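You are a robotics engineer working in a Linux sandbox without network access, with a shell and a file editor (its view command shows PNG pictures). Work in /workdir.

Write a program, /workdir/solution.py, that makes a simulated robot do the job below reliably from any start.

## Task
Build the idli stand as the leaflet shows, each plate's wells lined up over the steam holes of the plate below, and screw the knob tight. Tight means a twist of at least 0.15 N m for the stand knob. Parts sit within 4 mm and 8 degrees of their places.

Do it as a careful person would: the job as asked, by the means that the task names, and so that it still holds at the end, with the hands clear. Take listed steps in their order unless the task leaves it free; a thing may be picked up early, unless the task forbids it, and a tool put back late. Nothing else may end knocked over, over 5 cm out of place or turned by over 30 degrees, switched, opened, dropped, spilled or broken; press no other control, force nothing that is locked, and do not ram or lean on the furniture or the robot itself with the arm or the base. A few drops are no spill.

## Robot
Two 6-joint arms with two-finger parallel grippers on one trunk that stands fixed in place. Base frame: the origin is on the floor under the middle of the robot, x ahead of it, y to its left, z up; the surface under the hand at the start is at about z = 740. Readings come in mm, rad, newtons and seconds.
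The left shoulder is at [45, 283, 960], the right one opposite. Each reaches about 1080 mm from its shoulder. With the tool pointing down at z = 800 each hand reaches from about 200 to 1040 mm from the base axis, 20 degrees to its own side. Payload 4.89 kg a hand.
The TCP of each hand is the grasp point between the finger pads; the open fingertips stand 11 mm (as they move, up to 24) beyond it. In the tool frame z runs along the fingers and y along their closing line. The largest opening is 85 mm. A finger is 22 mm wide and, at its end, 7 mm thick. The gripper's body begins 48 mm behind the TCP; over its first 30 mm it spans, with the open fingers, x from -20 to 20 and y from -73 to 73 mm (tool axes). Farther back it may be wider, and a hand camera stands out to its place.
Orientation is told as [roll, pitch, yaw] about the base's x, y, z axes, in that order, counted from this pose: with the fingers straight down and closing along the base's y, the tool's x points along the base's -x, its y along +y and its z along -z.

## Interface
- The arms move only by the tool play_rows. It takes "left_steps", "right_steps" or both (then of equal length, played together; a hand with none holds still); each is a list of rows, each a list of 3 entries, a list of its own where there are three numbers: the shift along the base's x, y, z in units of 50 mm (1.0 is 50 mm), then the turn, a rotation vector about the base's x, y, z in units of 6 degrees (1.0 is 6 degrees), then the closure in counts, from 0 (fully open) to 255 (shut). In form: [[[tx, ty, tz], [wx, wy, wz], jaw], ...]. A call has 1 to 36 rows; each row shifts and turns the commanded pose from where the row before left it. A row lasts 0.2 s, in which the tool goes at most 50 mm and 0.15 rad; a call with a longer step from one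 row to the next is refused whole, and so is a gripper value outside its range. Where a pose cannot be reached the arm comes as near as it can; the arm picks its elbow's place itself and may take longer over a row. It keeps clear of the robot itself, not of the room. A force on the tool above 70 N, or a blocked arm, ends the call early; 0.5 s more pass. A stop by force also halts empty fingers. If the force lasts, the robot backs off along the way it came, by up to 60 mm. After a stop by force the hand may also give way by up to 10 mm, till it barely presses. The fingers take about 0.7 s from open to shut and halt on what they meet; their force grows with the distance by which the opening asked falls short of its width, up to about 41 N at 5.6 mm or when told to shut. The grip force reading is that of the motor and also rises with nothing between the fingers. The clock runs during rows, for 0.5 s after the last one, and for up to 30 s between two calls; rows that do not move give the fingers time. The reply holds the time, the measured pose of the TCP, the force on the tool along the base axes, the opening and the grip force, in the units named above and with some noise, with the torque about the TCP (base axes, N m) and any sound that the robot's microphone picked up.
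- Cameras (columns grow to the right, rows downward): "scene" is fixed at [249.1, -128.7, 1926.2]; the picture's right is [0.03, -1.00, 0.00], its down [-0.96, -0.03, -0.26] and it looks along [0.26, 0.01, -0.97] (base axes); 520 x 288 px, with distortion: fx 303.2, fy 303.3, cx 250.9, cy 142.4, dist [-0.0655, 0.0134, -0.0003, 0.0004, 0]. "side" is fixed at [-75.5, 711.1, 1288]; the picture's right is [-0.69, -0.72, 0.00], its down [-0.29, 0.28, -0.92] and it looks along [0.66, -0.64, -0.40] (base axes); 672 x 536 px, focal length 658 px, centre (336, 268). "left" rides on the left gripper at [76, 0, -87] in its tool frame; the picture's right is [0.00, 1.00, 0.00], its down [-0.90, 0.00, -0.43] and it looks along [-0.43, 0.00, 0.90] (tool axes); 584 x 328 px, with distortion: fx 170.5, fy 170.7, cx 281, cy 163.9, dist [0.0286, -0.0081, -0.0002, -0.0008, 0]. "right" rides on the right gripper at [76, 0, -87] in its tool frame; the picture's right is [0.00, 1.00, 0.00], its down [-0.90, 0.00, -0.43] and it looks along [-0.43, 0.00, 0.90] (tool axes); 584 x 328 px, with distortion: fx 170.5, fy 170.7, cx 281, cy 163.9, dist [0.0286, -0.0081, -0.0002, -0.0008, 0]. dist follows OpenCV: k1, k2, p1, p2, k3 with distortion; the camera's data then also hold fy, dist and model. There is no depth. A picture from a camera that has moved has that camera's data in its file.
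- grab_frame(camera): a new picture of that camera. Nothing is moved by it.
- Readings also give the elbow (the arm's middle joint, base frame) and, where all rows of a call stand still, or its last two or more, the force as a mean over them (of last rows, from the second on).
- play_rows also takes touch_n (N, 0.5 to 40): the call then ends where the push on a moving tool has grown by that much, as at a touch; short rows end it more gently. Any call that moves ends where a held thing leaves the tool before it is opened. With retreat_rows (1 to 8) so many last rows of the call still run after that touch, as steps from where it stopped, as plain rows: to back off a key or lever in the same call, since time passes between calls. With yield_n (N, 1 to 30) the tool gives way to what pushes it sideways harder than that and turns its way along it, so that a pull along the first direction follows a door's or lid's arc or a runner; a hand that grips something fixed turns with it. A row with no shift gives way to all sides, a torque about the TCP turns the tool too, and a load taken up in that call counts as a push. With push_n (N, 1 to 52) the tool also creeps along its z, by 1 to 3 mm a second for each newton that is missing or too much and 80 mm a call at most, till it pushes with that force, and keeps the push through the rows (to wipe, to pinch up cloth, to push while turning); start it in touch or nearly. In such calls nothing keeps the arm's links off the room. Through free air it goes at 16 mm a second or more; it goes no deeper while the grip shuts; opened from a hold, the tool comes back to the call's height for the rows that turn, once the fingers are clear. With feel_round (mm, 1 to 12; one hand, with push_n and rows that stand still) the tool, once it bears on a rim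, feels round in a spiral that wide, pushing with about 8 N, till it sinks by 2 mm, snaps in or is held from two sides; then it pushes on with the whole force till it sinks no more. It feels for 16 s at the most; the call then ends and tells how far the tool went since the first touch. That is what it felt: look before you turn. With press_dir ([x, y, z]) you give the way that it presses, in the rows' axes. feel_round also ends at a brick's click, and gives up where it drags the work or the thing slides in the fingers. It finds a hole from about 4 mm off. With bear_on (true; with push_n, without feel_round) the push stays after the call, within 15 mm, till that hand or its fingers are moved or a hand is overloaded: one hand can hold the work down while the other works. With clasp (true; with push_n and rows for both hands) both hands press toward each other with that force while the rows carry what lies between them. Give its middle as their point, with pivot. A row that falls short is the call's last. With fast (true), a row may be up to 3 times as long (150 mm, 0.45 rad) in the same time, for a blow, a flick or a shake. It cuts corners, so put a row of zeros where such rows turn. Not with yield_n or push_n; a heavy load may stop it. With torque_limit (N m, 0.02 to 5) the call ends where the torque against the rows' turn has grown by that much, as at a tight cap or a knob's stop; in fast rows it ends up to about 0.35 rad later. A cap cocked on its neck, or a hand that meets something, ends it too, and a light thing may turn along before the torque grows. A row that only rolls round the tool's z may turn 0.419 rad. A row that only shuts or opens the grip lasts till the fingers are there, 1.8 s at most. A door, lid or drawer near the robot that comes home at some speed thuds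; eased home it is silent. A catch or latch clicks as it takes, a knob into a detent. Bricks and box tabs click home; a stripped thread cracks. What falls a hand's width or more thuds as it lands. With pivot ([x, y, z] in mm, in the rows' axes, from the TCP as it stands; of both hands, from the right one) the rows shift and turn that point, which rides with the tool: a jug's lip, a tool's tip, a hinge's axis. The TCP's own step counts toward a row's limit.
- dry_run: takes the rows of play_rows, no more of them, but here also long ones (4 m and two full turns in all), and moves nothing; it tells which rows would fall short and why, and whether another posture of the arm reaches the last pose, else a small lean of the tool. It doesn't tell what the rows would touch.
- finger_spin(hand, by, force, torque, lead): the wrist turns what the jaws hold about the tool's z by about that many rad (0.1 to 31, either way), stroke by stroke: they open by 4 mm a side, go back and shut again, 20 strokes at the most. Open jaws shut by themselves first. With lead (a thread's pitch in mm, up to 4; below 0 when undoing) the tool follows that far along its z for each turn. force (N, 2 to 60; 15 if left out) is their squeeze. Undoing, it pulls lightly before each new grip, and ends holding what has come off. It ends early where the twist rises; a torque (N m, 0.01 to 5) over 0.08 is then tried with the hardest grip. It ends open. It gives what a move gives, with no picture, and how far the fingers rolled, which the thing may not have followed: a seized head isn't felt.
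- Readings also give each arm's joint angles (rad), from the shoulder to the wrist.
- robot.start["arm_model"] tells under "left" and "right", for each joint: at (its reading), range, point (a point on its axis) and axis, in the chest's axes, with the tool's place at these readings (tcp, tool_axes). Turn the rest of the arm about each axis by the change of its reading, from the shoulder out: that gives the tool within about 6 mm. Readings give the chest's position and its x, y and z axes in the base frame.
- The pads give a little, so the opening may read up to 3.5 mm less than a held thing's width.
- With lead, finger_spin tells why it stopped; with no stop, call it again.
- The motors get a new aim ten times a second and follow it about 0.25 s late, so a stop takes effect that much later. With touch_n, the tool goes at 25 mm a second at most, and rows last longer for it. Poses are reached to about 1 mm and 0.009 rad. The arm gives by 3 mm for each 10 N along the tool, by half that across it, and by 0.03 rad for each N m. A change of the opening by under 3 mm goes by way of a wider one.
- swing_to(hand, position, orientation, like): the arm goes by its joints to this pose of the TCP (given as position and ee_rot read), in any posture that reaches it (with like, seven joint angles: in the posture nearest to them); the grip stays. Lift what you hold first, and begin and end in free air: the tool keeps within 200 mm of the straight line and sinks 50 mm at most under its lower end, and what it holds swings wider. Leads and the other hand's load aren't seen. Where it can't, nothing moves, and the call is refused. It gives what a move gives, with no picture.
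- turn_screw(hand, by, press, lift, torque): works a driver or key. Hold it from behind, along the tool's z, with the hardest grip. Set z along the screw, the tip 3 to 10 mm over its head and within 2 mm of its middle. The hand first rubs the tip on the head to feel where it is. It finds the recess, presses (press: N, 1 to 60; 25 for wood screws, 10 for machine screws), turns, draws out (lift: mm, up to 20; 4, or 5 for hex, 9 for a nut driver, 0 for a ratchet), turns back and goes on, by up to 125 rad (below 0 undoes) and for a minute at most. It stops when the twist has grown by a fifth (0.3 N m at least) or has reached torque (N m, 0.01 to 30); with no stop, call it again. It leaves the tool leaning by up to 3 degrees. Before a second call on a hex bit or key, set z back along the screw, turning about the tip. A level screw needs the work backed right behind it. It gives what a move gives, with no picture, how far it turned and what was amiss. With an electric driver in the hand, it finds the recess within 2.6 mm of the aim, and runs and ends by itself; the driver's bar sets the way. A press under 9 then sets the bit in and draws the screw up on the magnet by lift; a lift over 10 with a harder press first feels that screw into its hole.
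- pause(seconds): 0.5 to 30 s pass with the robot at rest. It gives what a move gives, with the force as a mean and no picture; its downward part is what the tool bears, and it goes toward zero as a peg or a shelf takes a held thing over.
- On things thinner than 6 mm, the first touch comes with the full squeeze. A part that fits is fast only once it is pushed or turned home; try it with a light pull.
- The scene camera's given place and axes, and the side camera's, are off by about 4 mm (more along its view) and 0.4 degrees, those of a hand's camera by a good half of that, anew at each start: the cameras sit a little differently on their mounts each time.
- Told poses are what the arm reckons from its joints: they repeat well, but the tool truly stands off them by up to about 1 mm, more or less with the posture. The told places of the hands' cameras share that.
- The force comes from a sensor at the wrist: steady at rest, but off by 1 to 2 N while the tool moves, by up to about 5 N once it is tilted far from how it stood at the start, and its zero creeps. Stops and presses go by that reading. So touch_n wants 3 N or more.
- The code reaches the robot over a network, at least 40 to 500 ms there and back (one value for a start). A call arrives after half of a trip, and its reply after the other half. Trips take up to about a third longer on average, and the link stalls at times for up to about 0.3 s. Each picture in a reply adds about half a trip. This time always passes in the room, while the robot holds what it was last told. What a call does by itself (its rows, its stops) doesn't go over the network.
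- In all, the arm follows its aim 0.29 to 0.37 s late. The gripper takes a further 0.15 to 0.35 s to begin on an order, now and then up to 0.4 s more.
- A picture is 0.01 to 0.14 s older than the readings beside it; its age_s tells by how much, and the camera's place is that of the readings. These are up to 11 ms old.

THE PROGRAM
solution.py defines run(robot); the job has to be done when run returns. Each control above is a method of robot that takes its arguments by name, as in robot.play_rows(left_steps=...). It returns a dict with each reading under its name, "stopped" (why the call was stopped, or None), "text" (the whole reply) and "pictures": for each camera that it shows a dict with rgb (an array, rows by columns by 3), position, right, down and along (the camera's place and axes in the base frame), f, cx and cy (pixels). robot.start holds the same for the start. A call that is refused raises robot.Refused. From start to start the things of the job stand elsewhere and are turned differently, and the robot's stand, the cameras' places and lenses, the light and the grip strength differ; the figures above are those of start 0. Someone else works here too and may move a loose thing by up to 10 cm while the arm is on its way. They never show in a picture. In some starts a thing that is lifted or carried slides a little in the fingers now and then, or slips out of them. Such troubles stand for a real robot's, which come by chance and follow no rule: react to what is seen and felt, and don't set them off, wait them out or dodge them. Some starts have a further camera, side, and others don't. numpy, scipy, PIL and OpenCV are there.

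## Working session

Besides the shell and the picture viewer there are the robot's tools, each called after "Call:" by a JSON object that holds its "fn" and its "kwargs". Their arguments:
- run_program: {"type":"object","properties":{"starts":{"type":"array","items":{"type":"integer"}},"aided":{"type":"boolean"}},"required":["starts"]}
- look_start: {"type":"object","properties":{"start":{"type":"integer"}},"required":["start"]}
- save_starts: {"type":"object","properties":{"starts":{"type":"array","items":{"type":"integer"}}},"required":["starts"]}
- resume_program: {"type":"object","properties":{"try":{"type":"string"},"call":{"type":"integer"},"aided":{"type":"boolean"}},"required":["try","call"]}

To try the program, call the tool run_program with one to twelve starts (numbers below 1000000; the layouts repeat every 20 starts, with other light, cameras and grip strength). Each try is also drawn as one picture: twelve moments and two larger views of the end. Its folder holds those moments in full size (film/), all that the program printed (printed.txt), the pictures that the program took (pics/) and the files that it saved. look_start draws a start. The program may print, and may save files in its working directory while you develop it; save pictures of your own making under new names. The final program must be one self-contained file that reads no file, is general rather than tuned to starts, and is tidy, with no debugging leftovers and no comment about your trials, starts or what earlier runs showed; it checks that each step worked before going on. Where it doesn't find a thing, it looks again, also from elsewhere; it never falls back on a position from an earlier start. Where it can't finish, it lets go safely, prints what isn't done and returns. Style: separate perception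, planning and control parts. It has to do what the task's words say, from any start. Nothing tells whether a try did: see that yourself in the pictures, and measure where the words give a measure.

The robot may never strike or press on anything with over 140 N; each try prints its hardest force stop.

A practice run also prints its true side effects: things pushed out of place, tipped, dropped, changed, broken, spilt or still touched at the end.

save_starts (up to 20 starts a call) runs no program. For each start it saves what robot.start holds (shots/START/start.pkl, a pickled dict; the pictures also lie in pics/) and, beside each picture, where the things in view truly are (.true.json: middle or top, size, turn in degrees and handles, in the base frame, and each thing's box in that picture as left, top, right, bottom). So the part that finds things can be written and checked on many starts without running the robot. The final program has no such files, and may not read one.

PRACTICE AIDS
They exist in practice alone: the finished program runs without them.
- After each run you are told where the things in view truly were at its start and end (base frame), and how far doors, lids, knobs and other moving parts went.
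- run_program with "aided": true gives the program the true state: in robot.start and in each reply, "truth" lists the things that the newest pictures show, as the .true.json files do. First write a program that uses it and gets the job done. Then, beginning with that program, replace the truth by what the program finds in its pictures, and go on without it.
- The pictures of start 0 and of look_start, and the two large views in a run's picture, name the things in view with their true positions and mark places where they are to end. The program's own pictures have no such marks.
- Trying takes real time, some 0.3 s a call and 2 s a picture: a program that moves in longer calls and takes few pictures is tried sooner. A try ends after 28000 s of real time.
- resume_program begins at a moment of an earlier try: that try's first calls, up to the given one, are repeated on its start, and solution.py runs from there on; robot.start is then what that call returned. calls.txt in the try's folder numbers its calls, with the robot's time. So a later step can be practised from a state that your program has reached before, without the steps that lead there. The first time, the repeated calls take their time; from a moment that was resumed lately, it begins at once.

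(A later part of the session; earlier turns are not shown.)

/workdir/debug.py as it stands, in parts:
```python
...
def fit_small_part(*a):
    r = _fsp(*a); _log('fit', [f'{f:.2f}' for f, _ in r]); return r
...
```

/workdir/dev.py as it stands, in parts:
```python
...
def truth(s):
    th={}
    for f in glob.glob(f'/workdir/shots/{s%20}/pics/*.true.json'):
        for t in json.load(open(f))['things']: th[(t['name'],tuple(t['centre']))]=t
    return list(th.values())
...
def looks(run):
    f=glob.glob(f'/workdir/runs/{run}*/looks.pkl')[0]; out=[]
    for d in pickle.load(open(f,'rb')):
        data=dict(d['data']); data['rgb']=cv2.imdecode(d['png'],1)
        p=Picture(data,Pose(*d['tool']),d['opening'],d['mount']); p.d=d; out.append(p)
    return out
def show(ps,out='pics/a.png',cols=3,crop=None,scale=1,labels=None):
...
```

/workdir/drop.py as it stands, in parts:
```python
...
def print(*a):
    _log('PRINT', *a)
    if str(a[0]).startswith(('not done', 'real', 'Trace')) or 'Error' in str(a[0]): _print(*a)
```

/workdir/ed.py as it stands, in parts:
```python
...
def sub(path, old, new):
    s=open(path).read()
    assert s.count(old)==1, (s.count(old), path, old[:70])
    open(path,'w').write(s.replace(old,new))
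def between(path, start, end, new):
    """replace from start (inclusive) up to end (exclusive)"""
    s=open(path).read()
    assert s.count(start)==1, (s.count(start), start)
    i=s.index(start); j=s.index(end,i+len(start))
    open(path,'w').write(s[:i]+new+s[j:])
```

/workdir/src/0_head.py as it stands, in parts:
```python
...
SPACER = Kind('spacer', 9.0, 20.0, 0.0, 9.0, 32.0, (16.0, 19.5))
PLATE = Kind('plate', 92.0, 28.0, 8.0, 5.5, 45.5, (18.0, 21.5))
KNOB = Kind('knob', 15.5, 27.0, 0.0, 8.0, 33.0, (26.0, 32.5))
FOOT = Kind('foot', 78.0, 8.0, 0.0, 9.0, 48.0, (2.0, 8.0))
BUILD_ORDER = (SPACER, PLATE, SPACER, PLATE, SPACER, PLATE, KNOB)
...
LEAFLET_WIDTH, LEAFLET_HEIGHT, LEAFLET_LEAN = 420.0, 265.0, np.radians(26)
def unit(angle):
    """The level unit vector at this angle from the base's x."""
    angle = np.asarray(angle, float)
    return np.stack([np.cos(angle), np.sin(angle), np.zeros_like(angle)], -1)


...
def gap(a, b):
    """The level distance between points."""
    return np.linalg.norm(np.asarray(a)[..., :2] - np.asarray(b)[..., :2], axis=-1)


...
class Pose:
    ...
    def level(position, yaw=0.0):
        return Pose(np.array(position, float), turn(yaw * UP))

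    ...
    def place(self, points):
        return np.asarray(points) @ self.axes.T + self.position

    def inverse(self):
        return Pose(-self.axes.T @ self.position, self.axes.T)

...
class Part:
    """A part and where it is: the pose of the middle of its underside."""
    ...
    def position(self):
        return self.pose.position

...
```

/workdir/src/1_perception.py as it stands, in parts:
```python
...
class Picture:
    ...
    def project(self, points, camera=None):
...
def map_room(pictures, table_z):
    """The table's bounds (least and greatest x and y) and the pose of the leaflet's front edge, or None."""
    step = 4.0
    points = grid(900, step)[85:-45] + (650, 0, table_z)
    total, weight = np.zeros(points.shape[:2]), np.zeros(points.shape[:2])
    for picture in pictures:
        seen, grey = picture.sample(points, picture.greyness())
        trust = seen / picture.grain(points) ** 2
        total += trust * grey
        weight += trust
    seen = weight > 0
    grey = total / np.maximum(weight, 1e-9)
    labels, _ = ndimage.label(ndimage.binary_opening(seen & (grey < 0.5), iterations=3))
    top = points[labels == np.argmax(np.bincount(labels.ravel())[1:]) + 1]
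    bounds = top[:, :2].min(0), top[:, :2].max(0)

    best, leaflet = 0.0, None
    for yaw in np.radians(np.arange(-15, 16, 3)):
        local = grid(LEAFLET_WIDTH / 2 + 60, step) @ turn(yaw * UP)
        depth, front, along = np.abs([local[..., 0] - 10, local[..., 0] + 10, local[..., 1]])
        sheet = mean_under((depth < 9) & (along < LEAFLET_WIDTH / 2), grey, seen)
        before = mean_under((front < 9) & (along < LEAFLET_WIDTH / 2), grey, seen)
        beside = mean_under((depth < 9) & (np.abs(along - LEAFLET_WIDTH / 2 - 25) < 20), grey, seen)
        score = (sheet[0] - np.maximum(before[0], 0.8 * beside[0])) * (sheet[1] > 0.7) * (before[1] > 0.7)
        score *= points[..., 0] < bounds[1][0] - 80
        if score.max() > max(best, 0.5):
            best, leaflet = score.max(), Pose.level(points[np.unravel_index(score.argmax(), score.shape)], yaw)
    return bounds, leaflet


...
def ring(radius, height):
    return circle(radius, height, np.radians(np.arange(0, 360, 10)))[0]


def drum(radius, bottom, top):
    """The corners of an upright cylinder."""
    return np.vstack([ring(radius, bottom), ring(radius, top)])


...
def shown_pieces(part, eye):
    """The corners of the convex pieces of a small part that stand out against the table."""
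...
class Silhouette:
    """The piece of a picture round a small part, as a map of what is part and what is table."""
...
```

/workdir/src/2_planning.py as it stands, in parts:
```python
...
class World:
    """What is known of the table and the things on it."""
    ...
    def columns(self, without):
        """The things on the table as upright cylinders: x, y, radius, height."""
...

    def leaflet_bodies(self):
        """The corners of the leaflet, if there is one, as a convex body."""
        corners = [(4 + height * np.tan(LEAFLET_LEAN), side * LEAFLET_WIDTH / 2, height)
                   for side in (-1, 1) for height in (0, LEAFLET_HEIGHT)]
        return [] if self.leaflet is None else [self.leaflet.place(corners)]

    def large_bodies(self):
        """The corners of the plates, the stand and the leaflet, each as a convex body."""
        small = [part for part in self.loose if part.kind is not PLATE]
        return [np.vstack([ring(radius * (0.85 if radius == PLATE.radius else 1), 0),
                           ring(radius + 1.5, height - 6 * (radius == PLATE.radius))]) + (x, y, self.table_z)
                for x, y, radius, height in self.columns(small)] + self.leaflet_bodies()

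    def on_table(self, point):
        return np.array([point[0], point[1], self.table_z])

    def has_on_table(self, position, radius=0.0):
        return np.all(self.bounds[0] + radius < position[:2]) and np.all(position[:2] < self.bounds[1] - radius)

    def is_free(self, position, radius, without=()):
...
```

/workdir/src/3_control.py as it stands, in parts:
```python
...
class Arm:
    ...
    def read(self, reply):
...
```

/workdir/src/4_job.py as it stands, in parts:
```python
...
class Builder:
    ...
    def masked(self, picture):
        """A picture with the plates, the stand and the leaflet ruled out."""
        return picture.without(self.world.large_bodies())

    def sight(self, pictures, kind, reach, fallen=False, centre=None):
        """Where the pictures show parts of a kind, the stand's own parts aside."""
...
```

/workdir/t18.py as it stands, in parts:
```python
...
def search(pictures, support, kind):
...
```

View /workdir/pics/a.png

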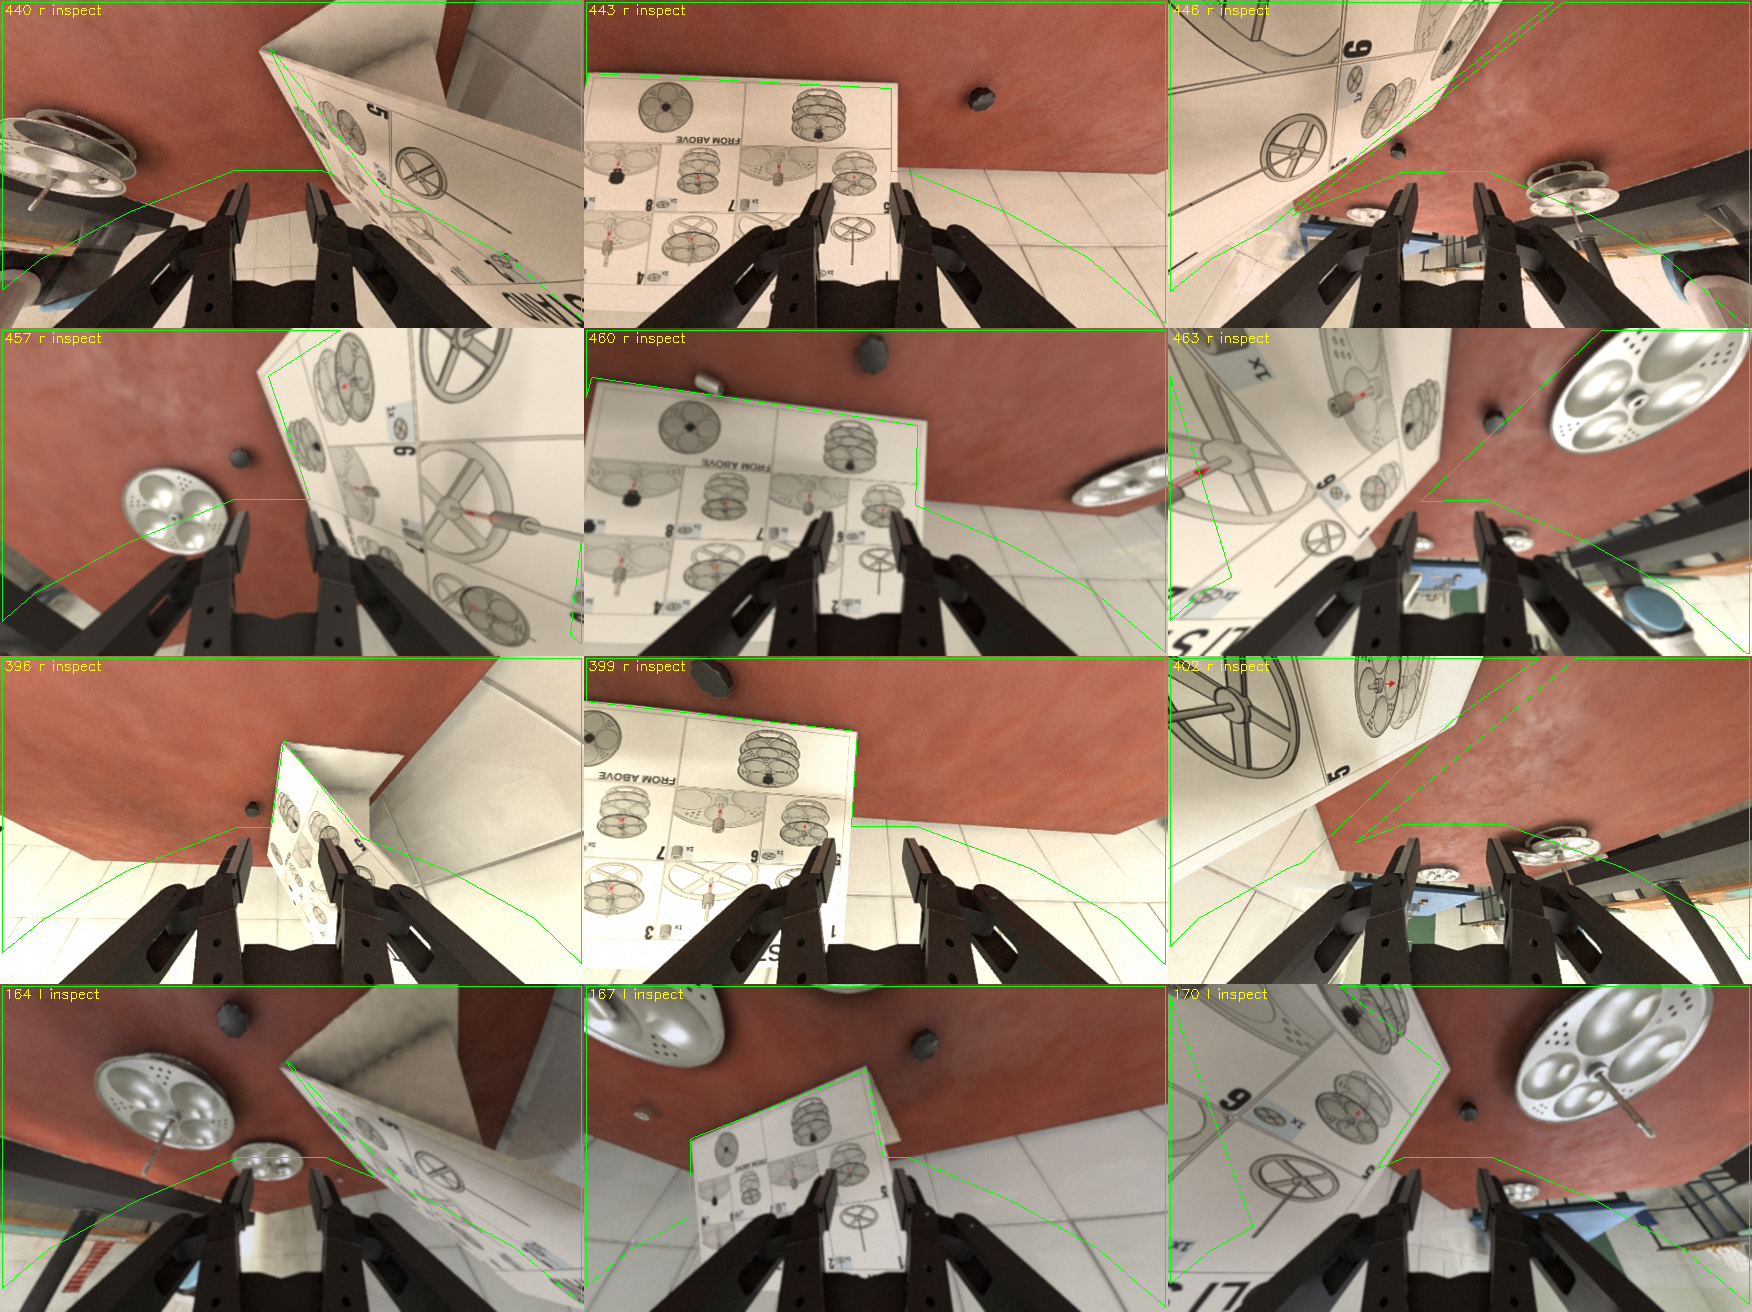

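```bash
cd /workdir && awk '$1>=734' runs/020_start49/log.txt | grep -E '  = |inspect|fit |PRINT|relocate|pick ' | sed -E 's/\(array.*\), -?[0-9]+\) //' | cut -c1-200 | head -50; echo; awk '$1>=579 && $1<=885' runs/020_start47/log.txt | grep -E '  = |inspect|fit |PRINT|relocate|pick ' | sed -E 's/\(array.*\), -?[0-9]+\) //' | cut -c1-200 | head -50
```

```text
734  987.2 1521    = foot[448.7  -9.8 739.7]y31.2 knob[ 515.9 -103.5  739.7]y0.0?
734  987.2 1521  inspect l knob[ 515.9 -103.5  739.7]y0.0?
743 1003.6 1541   fit ['0.95', '0.91', '0.81']
743 1003.6 1541    = knob[ 513.4 -106.5  739.7]y0.0  TRUE [514.0, -106.0, 753.0] y-80.0 t0 
749 1014.5 1553  PRINT setback: a knob is not where it was
770 1035.7 1584    = foot[448.7  -9.8 739.7]y31.2 knob[ 517.1 -104.4  739.7]y0.0?
770 1035.7 1584  inspect l knob[ 517.1 -104.4  739.7]y0.0?
779 1052.3 1603   fit ['0.94', '0.90', '0.80']
779 1052.3 1603    = knob[ 513.8 -106.3  739.7]y0.0  TRUE [514.0, -106.0, 753.0] y-80.0 t0 
782 1058.1 1609     = foot[446.8 -10.9 739.7]y31.2  TRUE [446.0, -11.0, 811.0] y-61.0 t0 askew 0.0
788 1067.8 1619  PRINT setback: a knob is not where it was
809 1088.5 1644    = foot[446.8 -10.9 739.7]y31.2 knob[532.4  -5.8 739.7]y0.0?
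809 1088.5 1644  inspect l knob[532.4  -5.8 739.7]y0.0?
818 1107.8 1662   fit ['0.71', '0.67', '0.58']
818 1107.8 1662    = knob[516.  -25.4 754.2]T90a-28  TRUE [514.0, -106.0, 753.0] y-80.0 t0 
818 1107.8 1662   PRINT moving a foot before going on
818 1107.8 1662   relocate l foot[446.8 -10.9 739.7]y31.2 ..
822 1113.9 1669       = foot[447.2 -10.9 739.7]y31.2  TRUE [446.0, -11.0, 811.0] y-61.0 t0 askew 0.0
822 1113.9 1669      = foot[447.2 -10.9 739.7]y31.2  TRUE [446.0, -11.0, 811.0] y-61.0 t0 
822 1113.9 1669    pick l foot[447.2 -10.9 739.7]y31.2? [441.3  -4.1 896.7]h-50l30
827 1120.7 1676      = hold [ 70.3   0.  138.8] at [442.7 -14.9 739.8] y31.2 t0.0  TRUE [444.0, -13.0, 811.0] y-61.0 t0 
829 1124.1 1682  PRINT setback: a part slipped out of the left hand
833 1129.2 1687   PRINT moving a foot before going on
833 1129.2 1687   relocate l foot[447.2 -10.9 739.7]y31.2? ..
837 1131.4 1690       = foot[390.5 -15.7 739.7]y30.8?  TRUE [390.0, -15.0, 811.0] y-61.0 t0 askew 0.0
840 1133.3 1692       = foot[390.4 -15.7 739.7]y30.7?  TRUE [390.0, -15.0, 811.0] y-61.0 t0 askew 0.0
840 1133.3 1692      = foot[390.4 -15.7 739.7]y30.7?  TRUE [390.0, -15.0, 811.0] y-61.0 t0 
840 1133.3 1692    pick l foot[390.4 -15.7 739.7]y30.7? [383.  -10.6 896.7]h-35l30
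845 1139.8 1699      = hold [ 70.5  -0.  140.3] at [390.5 -15.5 739.7] y30.7 t0.0  TRUE [390.0, -15.0, 811.0] y-61.0 t0 
851 1147.9 1714   PRINT picking up a knob before going on
851 1147.9 1714   relocate l knob[516.  -25.4 754.2]T90a-28 ..
854 1152.3 1718    pick r knob[516.  -25.4 754.2]T90a-28 [528.7 -32.  765.3]h-28l-52
859 1162.0 1727  PRINT setback: the fingers closed to 0.0 mm, which is no knob
862 1167.4 1732  inspect r knob[516.  -25.4 754.2]T90a-28
871 1182.9 1748   fit ['0.00', '0.00', '0.00']
871 1182.9 1748  PRINT setback: a knob is not where it was
892 1205.1 1780    = foot[387.3 -11.  739.7]y30.8? knob[469.9   7.3 739.7]y0.0?
892 1205.1 1780  inspect l knob[469.9   7.3 739.7]y0.0?
901 1224.2 1804   fit ['0.74', '0.71', '0.61']
901 1224.2 1804    = knob[461.9 -20.7 739.7]y0.0  TRUE [514.0, -106.0, 753.0] y-80.0 t0 
901 1224.2 1805   PRINT moving a foot before going on
901 1224.2 1805   relocate l foot[387.3 -11.  739.7]y30.8? ..
907 1233.7 1817       = foot[389.4  -9.7 739.7]y31.1?  TRUE [387.0, -10.0, 811.0] y-61.0 t0 askew 0.0
907 1233.7 1817      = foot[389.4  -9.7 739.7]y31.1?  TRUE [387.0, -10.0, 811.0] y-61.0 t0 
907 1233.7 1817    pick r foot[389.4  -9.7 739.7]y31.1? [385.8 -18.  896.7]h67l30
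912 1240.7 1826      = hold [ 70.1  -0.  140.1] at [391.1 -10.5 739.7] y31.1 t0.0  TRUE [391.0, -12.0, 811.0] y-61.0 t0 
921 1252.8 1853     = foot[345.8  17.4 739.7]y30.3?  TRUE [343.0, 17.0, 811.0] y-62.0 t0 askew 0.0
925 1258.3 1860  PRINT setback: a knob is not where it was
984 1317.0 1956    = foot[345.8  17.4 739.7]y30.3?
987 1330.0 1970     = foot[345.6  17.4 739.7]y30.3?  TRUE [343.0, 17.0, 811.0] y-62.0 t0 askew 0.0

579  803.6 1350    = foot[ 579.2 -144.5  739.7]y24.9 knob[ 619.3 -220.3  739.7]y0.0?
579  803.6 1350  inspect l knob[ 619.3 -220.3  739.7]y0.0?
588  822.6 1374   fit ['0.82', '0.79', '0.77']
588  822.6 1374    = knob[ 636.5 -197.2  754.2]T90a-45  TRUE [597.0, -203.0, 859.0] y-30.0 t94 
588  822.6 1374   PRINT moving a foot before going on
588  822.6 1374   relocate l foot[ 579.2 -144.5  739.7]y24.9 ..
594  833.0 1387       = foot[ 579.1 -144.5  739.7]y24.9  TRUE [579.0, -147.0, 811.0] y-156.0 t0 askew 0.0
594  833.0 1387      = foot[ 579.1 -144.5  739.7]y24.9  TRUE [579.0, -147.0, 811.0] y-156.0 t0 
594  833.0 1387    pick r foot[ 579.1 -144.5  739.7]y24.9? [ 570.4 -146.8  896.7]h15l30
599  839.9 1395      = hold [ 70.3   0.  141.2] at [ 579.4 -145.7  739.7] y24.9 t0.0  TRUE [578.0, -146.0, 811.0] y-156.0 t0 
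600  842.2 1400  PRINT setback: a part slipped out of the right hand
604  847.3 1406   PRINT moving a foot before going on
604  847.3 1406   relocate r foot[ 579.1 -144.5  739.7]y24.9? ..
608  849.6 1410       = foot[ 576.4 -140.2  739.7]y25.8?  TRUE [576.0, -142.0, 811.0] y-155.0 t0 askew 0.0
608  849.6 1410      = foot[ 576.4 -140.2  739.7]y25.8?  TRUE [576.0, -142.0, 811.0] y-155.0 t0 
608  849.6 1410    pick r foot[ 576.4 -140.2  739.7]y25.8? [ 567.4 -140.1  896.7]h-0l30
613  856.5 1417      = hold [ 71.5   0.  140.6] at [ 576.4 -141.2  739.7] y25.8 t0.0  TRUE [576.0, -142.0, 811.0] y-155.0 t0 
619  866.0 1441   PRINT picking up a knob before going on
619  866.0 1441   relocate r knob[ 636.5 -197.2  754.2]T90a-45 ..
620  866.0 1442    pick r knob[ 636.5 -197.2  754.2]T90a-45 [ 647.1 -207.6  763.5]h-45l-60
625  877.0 1453  PRINT setback: the fingers closed to 0.0 mm, which is no knob
628  882.1 1459  inspect r knob[ 636.5 -197.2  754.2]T90a-45
639  900.5 1481   fit ['0.00', '0.00', '0.00']
639  900.5 1481  PRINT setback: a knob is not where it was
660  921.7 1514    = foot[548.5 -99.4 739.7]y25.8? knob[ 871.3 -141.6  739.7]y0.0?
660  921.7 1514  inspect r knob[ 871.3 -141.6  739.7]y0.0?
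669  939.8 1536   fit ['0.35', '0.35', '0.32']
669  939.8 1536  PRINT setback: a knob is not where it was
728 1000.8 1628    = foot[548.5 -99.4 739.7]y25.8? knob[616.6 -52.5 739.7]y0.0?
728 1000.8 1628  inspect r knob[616.6 -52.5 739.7]y0.0?
739 1027.4 1658   fit ['0.00', '0.00', '0.00']
739 1027.4 1658  PRINT setback: a knob is not where it was
798 1087.0 1741    = foot[548.5 -99.4 739.7]y25.8? knob[620.4 -57.8 739.7]y0.0?
798 1087.0 1741  inspect l knob[620.4 -57.8 739.7]y0.0?
807 1112.2 1763   fit ['0.00', '0.00', '0.00']
807 1112.2 1763  PRINT setback: a knob is not where it was
866 1172.5 1844    = foot[548.5 -99.4 739.7]y25.8?
869 1187.0 1858     = foot[ 548.  -100.4  739.7]y24.7?  TRUE [548.0, -101.0, 811.0] y-156.0 t0 askew 0.0
881 1202.7 1882    = foot[ 548.  -100.4  739.7]y24.7? knob[ 566.5 -158.8  859.8]T90a60P
881 1202.7 1883   PRINT picking up a knob before going on
881 1202.7 1883   relocate l knob[ 566.5 -158.8  859.8]T90a60P ..
```

```bash
cd /workdir && for a in "50 218 484" "49 392 607" "53 453 1131" "47 268 387" "48 269 446"; do set -- $a; echo "== $1"; awk -v a=$2 -v b=$3 '$1>=a && $1<=b' runs/020_start$1/log.txt | grep -E 'note_plates| plate plate|PRINT|survey' | cut -c1-170 | head -24; done
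```

```text
== 50
218  361.6  601  PRINT setback: FORCED
220  364.8  605  survey r
240  388.9  641   note_plates l [615.9 -17.2 894.6]
252  409.9  667   note_plates l [578.8  38.9 759.9]
264  434.1  697    plate plate[577.   40.8 774.2]T4a0P  TRUE [579.0, 41.0, 775.0] y-98.0 t5
264  434.1  697   note_plates l [721.1 502.3 739.9]
276  457.3  726    plate plate[723.5 506.2 753.8]T0a0P  TRUE [724.0, 507.0, 754.0] y-142.0 t0
314  510.0  804   note_plates r [615.9 -17.2 894.6]
328  536.2  837   note_plates l [578.8  38.9 759.9]
340  560.4  868    plate plate[577.2  40.8 774.5]T4a0P  TRUE [579.0, 41.0, 775.0] y-98.0 t5
340  560.4  868   note_plates l [721.1 502.3 739.9]
352  583.5  897    plate plate[723.5 505.9 753.1]T1a0P  TRUE [724.0, 507.0, 754.0] y-142.0 t0
364  619.1  946  PRINT setback: a plate is not to be found
365  621.5  947  survey l
385  645.2  979   note_plates r [615.9 -17.2 894.6]
399  671.0 1011   note_plates l [577.2  41.4 759.9]
411  695.2 1042    plate plate[577.7  40.6 774.7]T5a0P  TRUE [579.0, 41.0, 775.0] y-98.0 t5
411  695.2 1042   note_plates l [721.1 502.3 739.9]
423  718.6 1071    plate plate[723.6 505.8 753.4]T0a0P  TRUE [724.0, 507.0, 754.0] y-142.0 t0
461  772.0 1147   note_plates r [615.9 -17.2 894.6]
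475  799.3 1180    plate plate[619.9 -96.2 770.5]T18a0P  TRUE [621.0, -97.0, 772.0] y-59.0 t18
484  825.8 1219   PRINT picking up a plate before going on
== 49
392  544.5  875  PRINT setback: FORCED
403  556.6  893  survey l
423  577.3  922   note_plates r [446.3 -10.4 839.7]
435  594.6  946    plate plate[447.6  -9.6 814.5]T5a0P  TRUE [446.0, -10.0, 815.0] y-4.0 t5
435  594.6  946   note_plates r [446.3 -10.4 799.7]
447  614.9  974    plate plate[447.7  -9.6 814.1]T5a0P  TRUE [446.0, -10.0, 815.0] y-4.0 t5
485  653.8 1033   note_plates l [446.3 -10.4 839.7]
497  674.7 1060    plate plate[445.6 -10.9 813.6]T5a0P  TRUE [446.0, -10.0, 815.0] y-4.0 t5
497  674.7 1060   note_plates l [446.3 -10.4 799.7]
509  694.7 1086    plate plate[445.6 -10.9 813.8]T5a0P  TRUE [446.0, -10.0, 815.0] y-4.0 t5
512  704.3 1100  PRINT setback: a plate is not to be found
513  706.0 1101  survey l
533  723.0 1128   note_plates r [446.3 -10.4 839.7]
545  739.9 1151    plate plate[447.5  -9.9 814.2]T5a0P  TRUE [446.0, -10.0, 815.0] y-4.0 t5
545  739.9 1151   note_plates r [445.7 -11.8 799.7]
557  760.0 1177    plate plate[447.7  -9.8 814.2]T5a0P  TRUE [446.0, -10.0, 815.0] y-4.0 t5
595  798.5 1236   note_plates l [446.3 -10.4 839.7]
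607  819.9 1261    plate plate[466.   94.2 801.9]T43a0P  TRUE [466.0, 96.0, 803.0] y165.0 t43
607  819.9 1261    plate plate[445.7 -10.9 813.8]T5a0P  TRUE [446.0, -10.0, 815.0] y-4.0 t5
607  819.9 1266   PRINT picking up a plate before going on
== 53
453  694.5 1112  PRINT setback: FORCED
464  706.6 1130  survey r
484  726.9 1159   note_plates l [575.9 -62.  799.7]
496  744.5 1182    plate plate[575.6 -59.6 774. ]T5a0P  TRUE [576.0, -59.0, 775.0] y-87.0 t5
496  744.5 1182   note_plates l [575.9 -62.  759.7]
508  763.5 1206    plate plate[575.6 -59.6 774. ]T5a0P  TRUE [576.0, -59.0, 775.0] y-87.0 t5
508  763.5 1206   note_plates l [869.5 391.9 739.7]
520  781.6 1230    plate plate[871.2 396.8 753.4]T0a0P  TRUE [871.0, 397.0, 754.0] y78.0 t0
558  821.5 1293   note_plates r [575.9 -62.  799.7]
572  844.3 1321    plate plate[575.6 -59.5 774.3]T5a0P  TRUE [576.0, -59.0, 775.0] y-87.0 t5
572  844.3 1321   note_plates l [575.9 -62.  759.7]
584  863.3 1343    plate plate[575.3 -59.6 774. ]T5a0P  TRUE [576.0, -59.0, 775.0] y-87.0 t5
584  863.3 1343   note_plates l [869.5 391.9 739.7]
596  881.7 1365    plate plate[871.1 396.9 753.6]T1a0P  TRUE [871.0, 397.0, 754.0] y78.0 t0
619  932.7 1430  PRINT setback: the stand cannot be made out
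620  934.4 1432  survey r
640  953.7 1459   note_plates l [575.9 -62.  799.7]
652  971.1 1482    plate plate[575.1 -59.8 774.1]T5a0P  TRUE [576.0, -59.0, 775.0] y-87.0 t5
652  971.1 1482   note_plates l [575.9 -62.  759.7]
664  990.1 1505    plate plate[575.3 -59.6 774.1]T5a0P  TRUE [576.0, -59.0, 775.0] y-87.0 t5
664  990.1 1505   note_plates l [869.5 391.9 739.7]
676 1008.5 1527    plate plate[871.2 396.9 753.7]T0a0P  TRUE [871.0, 397.0, 754.0] y78.0 t0
714 1048.7 1582   note_plates r [575.9 -62.  799.7]
728 1071.2 1609    plate plate[575.2 -59.7 773.8]T5a0P  TRUE [576.0, -59.0, 775.0] y-87.0 t5
== 47
268  369.4  649  PRINT setback: FORCED
279  381.6  666  survey r
299  402.2  697   note_plates l [ 579.4 -145.1  799.7]
311  419.9  719   note_plates l [ 579.4 -145.1  759.7]
323  438.5  742    plate plate[ 578.4 -147.8  773.8]T5a0P  TRUE [578.0, -147.0, 775.0] y-164.0 t5
323  438.5  742   note_plates l [843.8 336.6 739.7]
335  456.2  769    plate plate[847.5 337.  753.7]T1a0P  TRUE [847.0, 338.0, 754.0] y168.0 t0
373  496.4  834   note_plates r [ 579.4 -145.1  799.7]
387  518.8  863    plate plate[530.1 -61.2 775.8]T23a0P  TRUE [530.0, -60.0, 776.0] y-126.0 t23
387  518.8  863    plate plate[ 578.6 -148.   774.6]T4a0P  TRUE [578.0, -147.0, 775.0] y-164.0 t5
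387  518.8  871   PRINT picking up a plate before going on
== 48
269  409.2  644  PRINT setback: FORCED
280  420.7  660  survey l
300  441.9  690   note_plates r [649.1 -62.5 760. ]
314  464.1  717    plate plate[670.3 -32.5 817.6]T60a47P  TRUE [672.0, -32.0, 818.0] y100.0 t60
314  464.1  717   note_plates l [649.1 -62.5 740. ]
326  483.6  739    plate plate[670.5 -32.9 817.8]T60a47P  TRUE [672.0, -32.0, 818.0] y100.0 t60
326  483.6  739   note_plates l [ 650. -305.  740.]
340  507.3  768    plate plate[ 650.  -305.3  753.6]T0a0P  TRUE [648.0, -305.0, 754.0] y-102.0 t0
340  507.3  768   note_plates r [803.7 407.6 740. ]
354  529.6  796    plate plate[807.5 409.6 752.9]T1a0P  TRUE [808.0, 409.0, 754.0] y-115.0 t0
392  572.1  859   note_plates r [649.1 -62.5 760. ]
406  595.7  888    plate plate[670.3 -32.6 817.8]T60a47P  TRUE [672.0, -32.0, 818.0] y100.0 t60
406  595.7  888   note_plates l [649.1 -62.5 740. ]
418  615.2  912    plate plate[670.5 -32.6 817.6]T60a47P  TRUE [672.0, -32.0, 818.0] y100.0 t60
418  615.2  912   note_plates l [ 650. -305.  740.]
432  639.1  940    plate plate[ 650.  -305.   753.5]T0a0P  TRUE [648.0, -305.0, 754.0] y-102.0 t0
432  639.1  940   note_plates r [803.7 407.6 740. ]
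446  661.4  964    plate plate[807.3 409.8 753.2]T0a0P  TRUE [808.0, 409.0, 754.0] y-115.0 t0
```

```bash
cd /workdir && cat > t22.py <<'EOF'
from dev import *
ps=[]
for run,lo,hi in (('020_start50',241,252),('020_start49',424,435),('020_start53',485,496),('020_start47',300,311),('020_start48',301,314)):
    L=[p for p in looks(run) if lo<=p.d['n']<=hi]
    ps+=L[:4]
show(ps,cols=4,crop=(90,0,490,240))
EOF
python3 t22.py
```

```text
(no output)
```

View /workdir/pics/a.png

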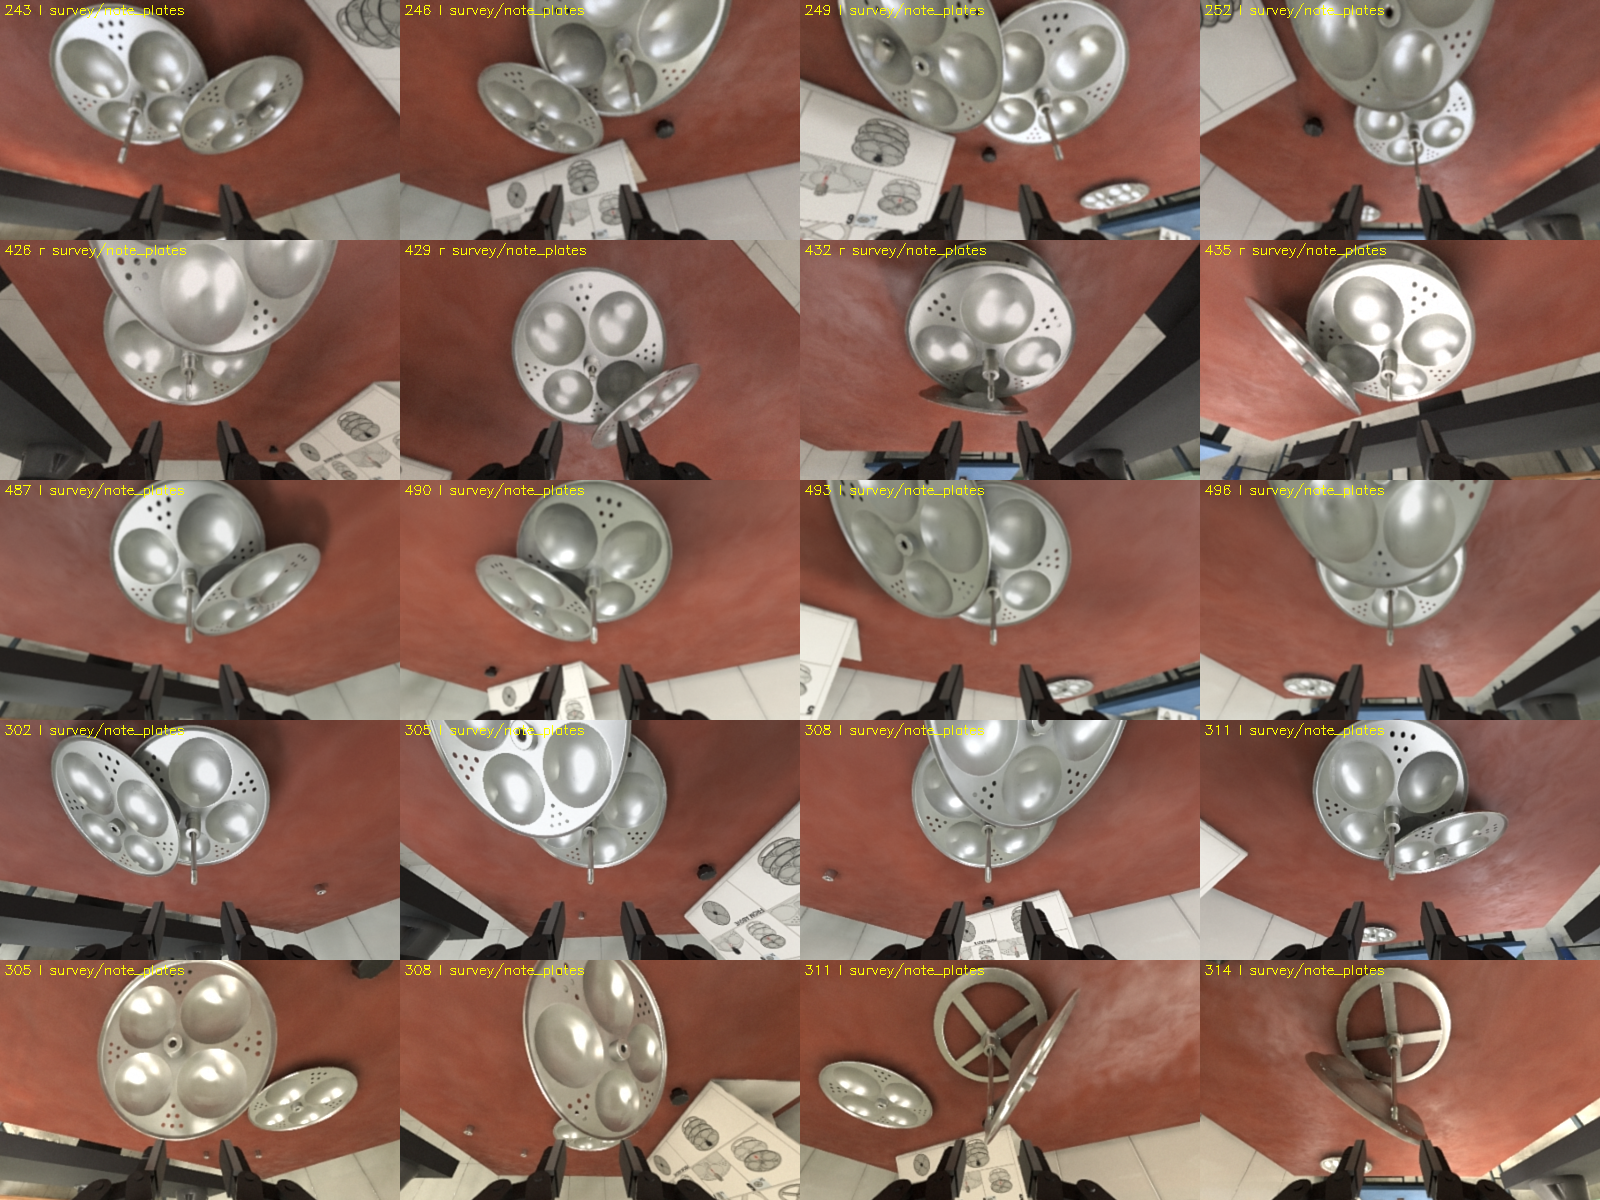

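```bash
cd /workdir && nproc && cp -r src src_020 && cat ed.py && cat > t23.py <<'EOF'
from dev import *
from multiprocessing import Pool
def f(run):
    L=looks(run)[:6]
    if len(L)<6 or any(p.d['tag']!='survey' for p in L): return None
    t=time.time(); b,l=map_room(L,740.)
    s=int(run.split('start')[1]); T=[x for x in truth(s) if 'leaf' in x['name']]
    TT=[x for p in L for x in (p.d['truth'] or []) if 'leaf' in x['name']]
    if not TT or l is None: return run,None
    T=TT[0]; y=np.radians(T['yaw']+90); P=Pose.level(np.array([*T['centre'][:2],740])-96.5*unit(y),y)
    e=P.inverse()@l
    return run,T['yaw'],e.position[:2].round(1),round(np.degrees(e.yaw),1),round(time.time()-t,1)
runs=[r.split('/')[-1] for r in sorted(glob.glob('runs/01[679]_*')+glob.glob('runs/020_*'))]
with Pool(4) as p:
    R=[r for r in p.map(f,runs) if r and r[1] is not None]
for r in R[:int(sys.argv[1])]: print(*r)
E=np.array([[*r[2],r[3]] for r in R]); print(len(E),'mean',E.mean(0),'min',E.min(0),'max',E.max(0))
print([ [x['yaw'] for x in truth(s) if 'leaf' in x['name']][:1] for s in range(20)])
EOF
python3 t23.py 14
```

```text
2
H='src/0_head.py'; P='src/1_perception.py'; L='src/2_planning.py'; C='src/3_control.py'; J='src/4_job.py'
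def sub(path, old, new):
    s=open(path).read()
    assert s.count(old)==1, (s.count(old), path, old[:70])
    open(path,'w').write(s.replace(old,new))
def between(path, start, end, new):
    """replace from start (inclusive) up to end (exclusive)"""
    s=open(path).read()
    assert s.count(start)==1, (s.count(start), start)
    i=s.index(start); j=s.index(end,i+len(start))
    open(path,'w').write(s[:i]+new+s[j:])
016_start21 -88.0 [-2.5  1.5] -2.0 1.1
016_start24 -92.0 [-0.5 -2.4] -1.0 1.0
016_start25 -94.0 [  0.2 -12.8] 1.0 1.0
016_start27 -95.0 [ 1.9 -9.3] -1.0 0.8
016_start31 -90.0 [-3.5 -5. ] 0.0 0.4
016_start34 -90.0 [-0.5 -5. ] 0.0 0.9
016_start35 -86.0 [ 1.  -4.3] -1.0 0.9
016_start36 -91.0 [ 2.7 -9.6] 1.0 1.0
016_start37 -88.0 [  4.9 -15.8] 1.0 0.9
016_start38 -91.0 [-0.4 -7.7] 1.0 0.9
016_start39 -95.0 [1.6 5.8] -1.0 0.9
017_start40 -89.0 [ 5.3 -9.4] -1.0 0.8
017_start41 -88.0 [  1.1 -10.7] -2.0 0.8
017_start42 -92.0 [ 4.6 -3.2] -1.0 0.8
33 mean [ 0.44 -7.39 -0.24] min [ -3.9 -18.5  -2. ] max [5.3 5.8 2. ]
[[-89.0], [], [], [-90.0], [-92.0], [-94.0], [], [-95.0], [], [], [-89.0], [-90.0], [], [-90.0], [], [-86.0], [-91.0], [], [-91.0], [-95.0]]
```

```bash
cd /workdir && cat > e1.py <<'EOF'
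from ed import *
between(L,'    def leaflet_bodies(self):','    def on_table(self',
'''    def leaflet_bodies(self):
        """The leaflet, if there is one, in tiles that are small enough to be mapped into a close picture."""
        heights, ends = np.linspace(0, LEAFLET_HEIGHT, 6), np.linspace(-1, 1, 9) * (LEAFLET_WIDTH / 2 + 20)
        corners = np.array([[(height * np.tan(LEAFLET_LEAN) - 3, end, height) for end in ends] for height in heights])
        tiles = [corners[i:i + 2, j:j + 2].reshape(-1, 3) for i in range(5) for j in range(8)]
        return [self.leaflet.place(np.vstack([tile, tile + (25, 0, 0)])) for tile in tiles if self.leaflet]

    def large_bodies(self):
        """The corners of the plates, the stand and the leaflet, as convex bodies."""
        bodies = []
        for x, y, radius, height in self.columns([part for part in self.loose if part.kind is not PLATE]):
            if radius == PLATE.radius:      # a small part can be seen under the lowest rim
                body = np.vstack([ring(0.85 * radius, 0), drum(radius + 1.5, min(height - 6, 34), height - 6)])
            else:
                body = drum(radius + 1.5, 0, height)
            bodies.append(body + (x, y, self.table_z))
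        return bodies + self.leaflet_bodies()

''')
sub(P,'for yaw in np.radians(np.arange(-15, 16, 3)):','for yaw in np.radians(np.arange(-12, 13, 1.5)):')
EOF
python3 e1.py && cat > t24.py <<'EOF'
from dev import *
from multiprocessing import Pool
KINDS={'spacer':SPACER,'plate':PLATE,'knob':KNOB}
def world_of(p):
    d=p.d; w=World(table_z=d['table'],bounds=d['bounds'],leaflet=d['leaflet'] and Pose.level(*d['leaflet']),stand=Part(FOOT,Pose.level(*d['stand'])),stack=list(BUILD_ORDER[:d['level']]))
    w.loose=[Part(KINDS[k],Pose(a,b)) for k,a,b in d['loose']]
    for q in w.loose:
        if q.kind is PLATE and q.pose.tilt>0.03: q.perched=True
    return w
def contrast(views,part):
    out=[]
    for v in views:
        height,width=v.cover.shape
        mask=np.zeros((height*3,width*3),np.uint8)
        for piece in shown_pieces(part,v.picture.camera.position):
            px=(v.picture.project(piece)-v.origin+0.5)*3-0.5
            cv2.fillConvexPoly(mask,cv2.convexHull(np.rint(px*16).astype(np.int32)),255,cv2.LINE_8,4)
        drawn=cv2.resize(mask,(width,height),interpolation=cv2.INTER_AREA).astype(np.float32)/255
        near=v.seen*(cv2.blur(drawn,(9,9))>0)
        out.append([np.sum(near*drawn*v.cover),np.sum(near*drawn),np.sum(near*(1-drawn)*v.cover),np.sum(near*(1-drawn)),drawn.sum()])
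    o=np.sum(out,0); return o[0]/(o[1]+5)-o[2]/(o[3]+5), o[1]/(o[4]+1)
def f(run):
    import re
    log=open(f'runs/{run}/log.txt').read().splitlines(); L=looks(run); res=[]
    for i,line in enumerate(log):
        m=re.search(r' inspect [lr] (spacer|knob)\[\s*(\S+)\s+(\S+)\s+(\S+)\]',line)
        if not m: continue
        ids=[]
        for l2 in log[i+1:i+30]:
            mm=re.search(r' pic (\d+)',l2)
            if mm: ids.append(int(mm.group(1)))
            if ' fit [' in l2 or '!!' in l2: break
        if not ids or 'leaflet' not in L[ids[0]].d: continue
        ps=[L[k] for k in ids]; kind=KINDS[m.group(1)]; w=world_of(ps[0]); spot=w.on_table([float(m.group(2)),float(m.group(3))])
        b=Builder.__new__(Builder); b.world=w
        pictures=[b.masked(p) for p in ps]
        seen=b.sight(pictures,kind,30,True,spot); s=min(seen,key=lambda o:gap(o,spot),default=spot)
        fit,found=fit_small_part(pictures,kind,s)[0]
        c,share=contrast([Silhouette(p,kind,s) for p in pictures],found)
        T=[t for p in ps for t in p.d['truth'] or [] if kind.name in t['name']]
        e=min([np.linalg.norm(np.array(t['centre'])-found.middle) for t in T]+[999])
        res.append((kind.name,bool(e<8),round(float(fit),2),round(float(c),2),round(float(share),2),len(seen),round(e,1),run,ps[0].d['n'],round(np.degrees(found.pose.tilt))))
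    return res
if __name__=='__main__':
    runs=[r.split('/')[-1] for r in sorted(glob.glob('runs/01[79]_*')+glob.glob('runs/020_*'))]
    with Pool(2) as p: R=sum(p.map(f,runs),[])
    for k in ('spacer','knob'):
        for ok in (True,False):
            print(k,ok); 
            rs=sorted([r for r in R if r[0]==k and r[1]==ok],key=lambda r:r[3],reverse=not ok)
            print(' n',len(rs))
            for r in rs[:9]: print('  ',*r[2:])
EOF
time python3 t24.py
```

```text
spacer True
 n 79
   0.6 0.35 1.0 1 0.9 017_start40 114 90
   0.6 0.35 1.0 1 1.0 017_start53 447 90
   0.63 0.41 0.97 1 1.9 017_start52 114 90
   0.69 0.42 1.0 1 1.8 017_start42 372 0
   0.66 0.43 1.0 1 1.9 017_start43 313 90
   0.76 0.51 1.0 2 1.9 017_start42 300 0
   0.76 0.53 1.0 2 1.5 017_start42 336 0
   0.8 0.59 1.0 1 1.3 017_start40 139 0
   0.79 0.6 0.99 1 1.8 017_start53 351 0
spacer False
 n 26
   0.71 0.67 0.14 1 172.4 020_start50 355 0
   0.78 0.66 0.14 0 123.9 020_start41 385 90
   0.71 0.66 0.14 1 172.0 020_start50 478 0
   0.7 0.65 0.14 1 187.8 020_start50 164 0
   0.78 0.63 0.43 1 251.3 020_start41 286 90
   0.72 0.6 0.28 1 197.2 020_start41 457 90
   0.62 0.56 0.04 0 215.8 020_start42 205 90
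   0.63 0.53 0.15 2 388.3 020_start40 440 90
   0.75 0.5 1.0 2 74.4 017_start42 259 90
knob True
 n 20
   0.91 0.75 1.0 1 2.5 020_start42 722 90
   0.92 0.78 1.0 1 1.7 020_start42 837 90
   0.94 0.79 1.0 1 0.7 020_start42 166 0
   0.93 0.79 1.0 1 0.9 020_start42 762 90
   0.93 0.8 1.0 1 1.7 020_start42 788 0
   0.93 0.8 1.0 1 0.6 020_start42 865 0
   0.94 0.8 1.0 1 1.5 020_start46 466 90
   0.93 0.8 1.0 1 2.1 020_start47 903 90
   0.94 0.82 1.0 1 2.2 020_start46 575 90
knob False
 n 10
   0.94 0.76 0.48 1 11.3 020_start42 679 90
   0.35 0.21 0.01 0 106.5 020_start47 582 90
   0.0 0.0 0.67 0 133.0 020_start47 633 0
   0.0 0.0 0.47 0 319.0 020_start47 663 0
   0.0 0.0 0.03 0 151.7 020_start47 733 0
   0.0 0.0 0.04 0 149.6 020_start47 801 0
   0.0 0.0 0.15 0 95.4 020_start49 812 0
   0.0 0.0 1.0 0 74.6 020_start49 865 0
   0.0 0.0 0.08 0 117.4 020_start49 895 0
real	0m30.083s
user	0m54.251s
sys	0m3.995s
```

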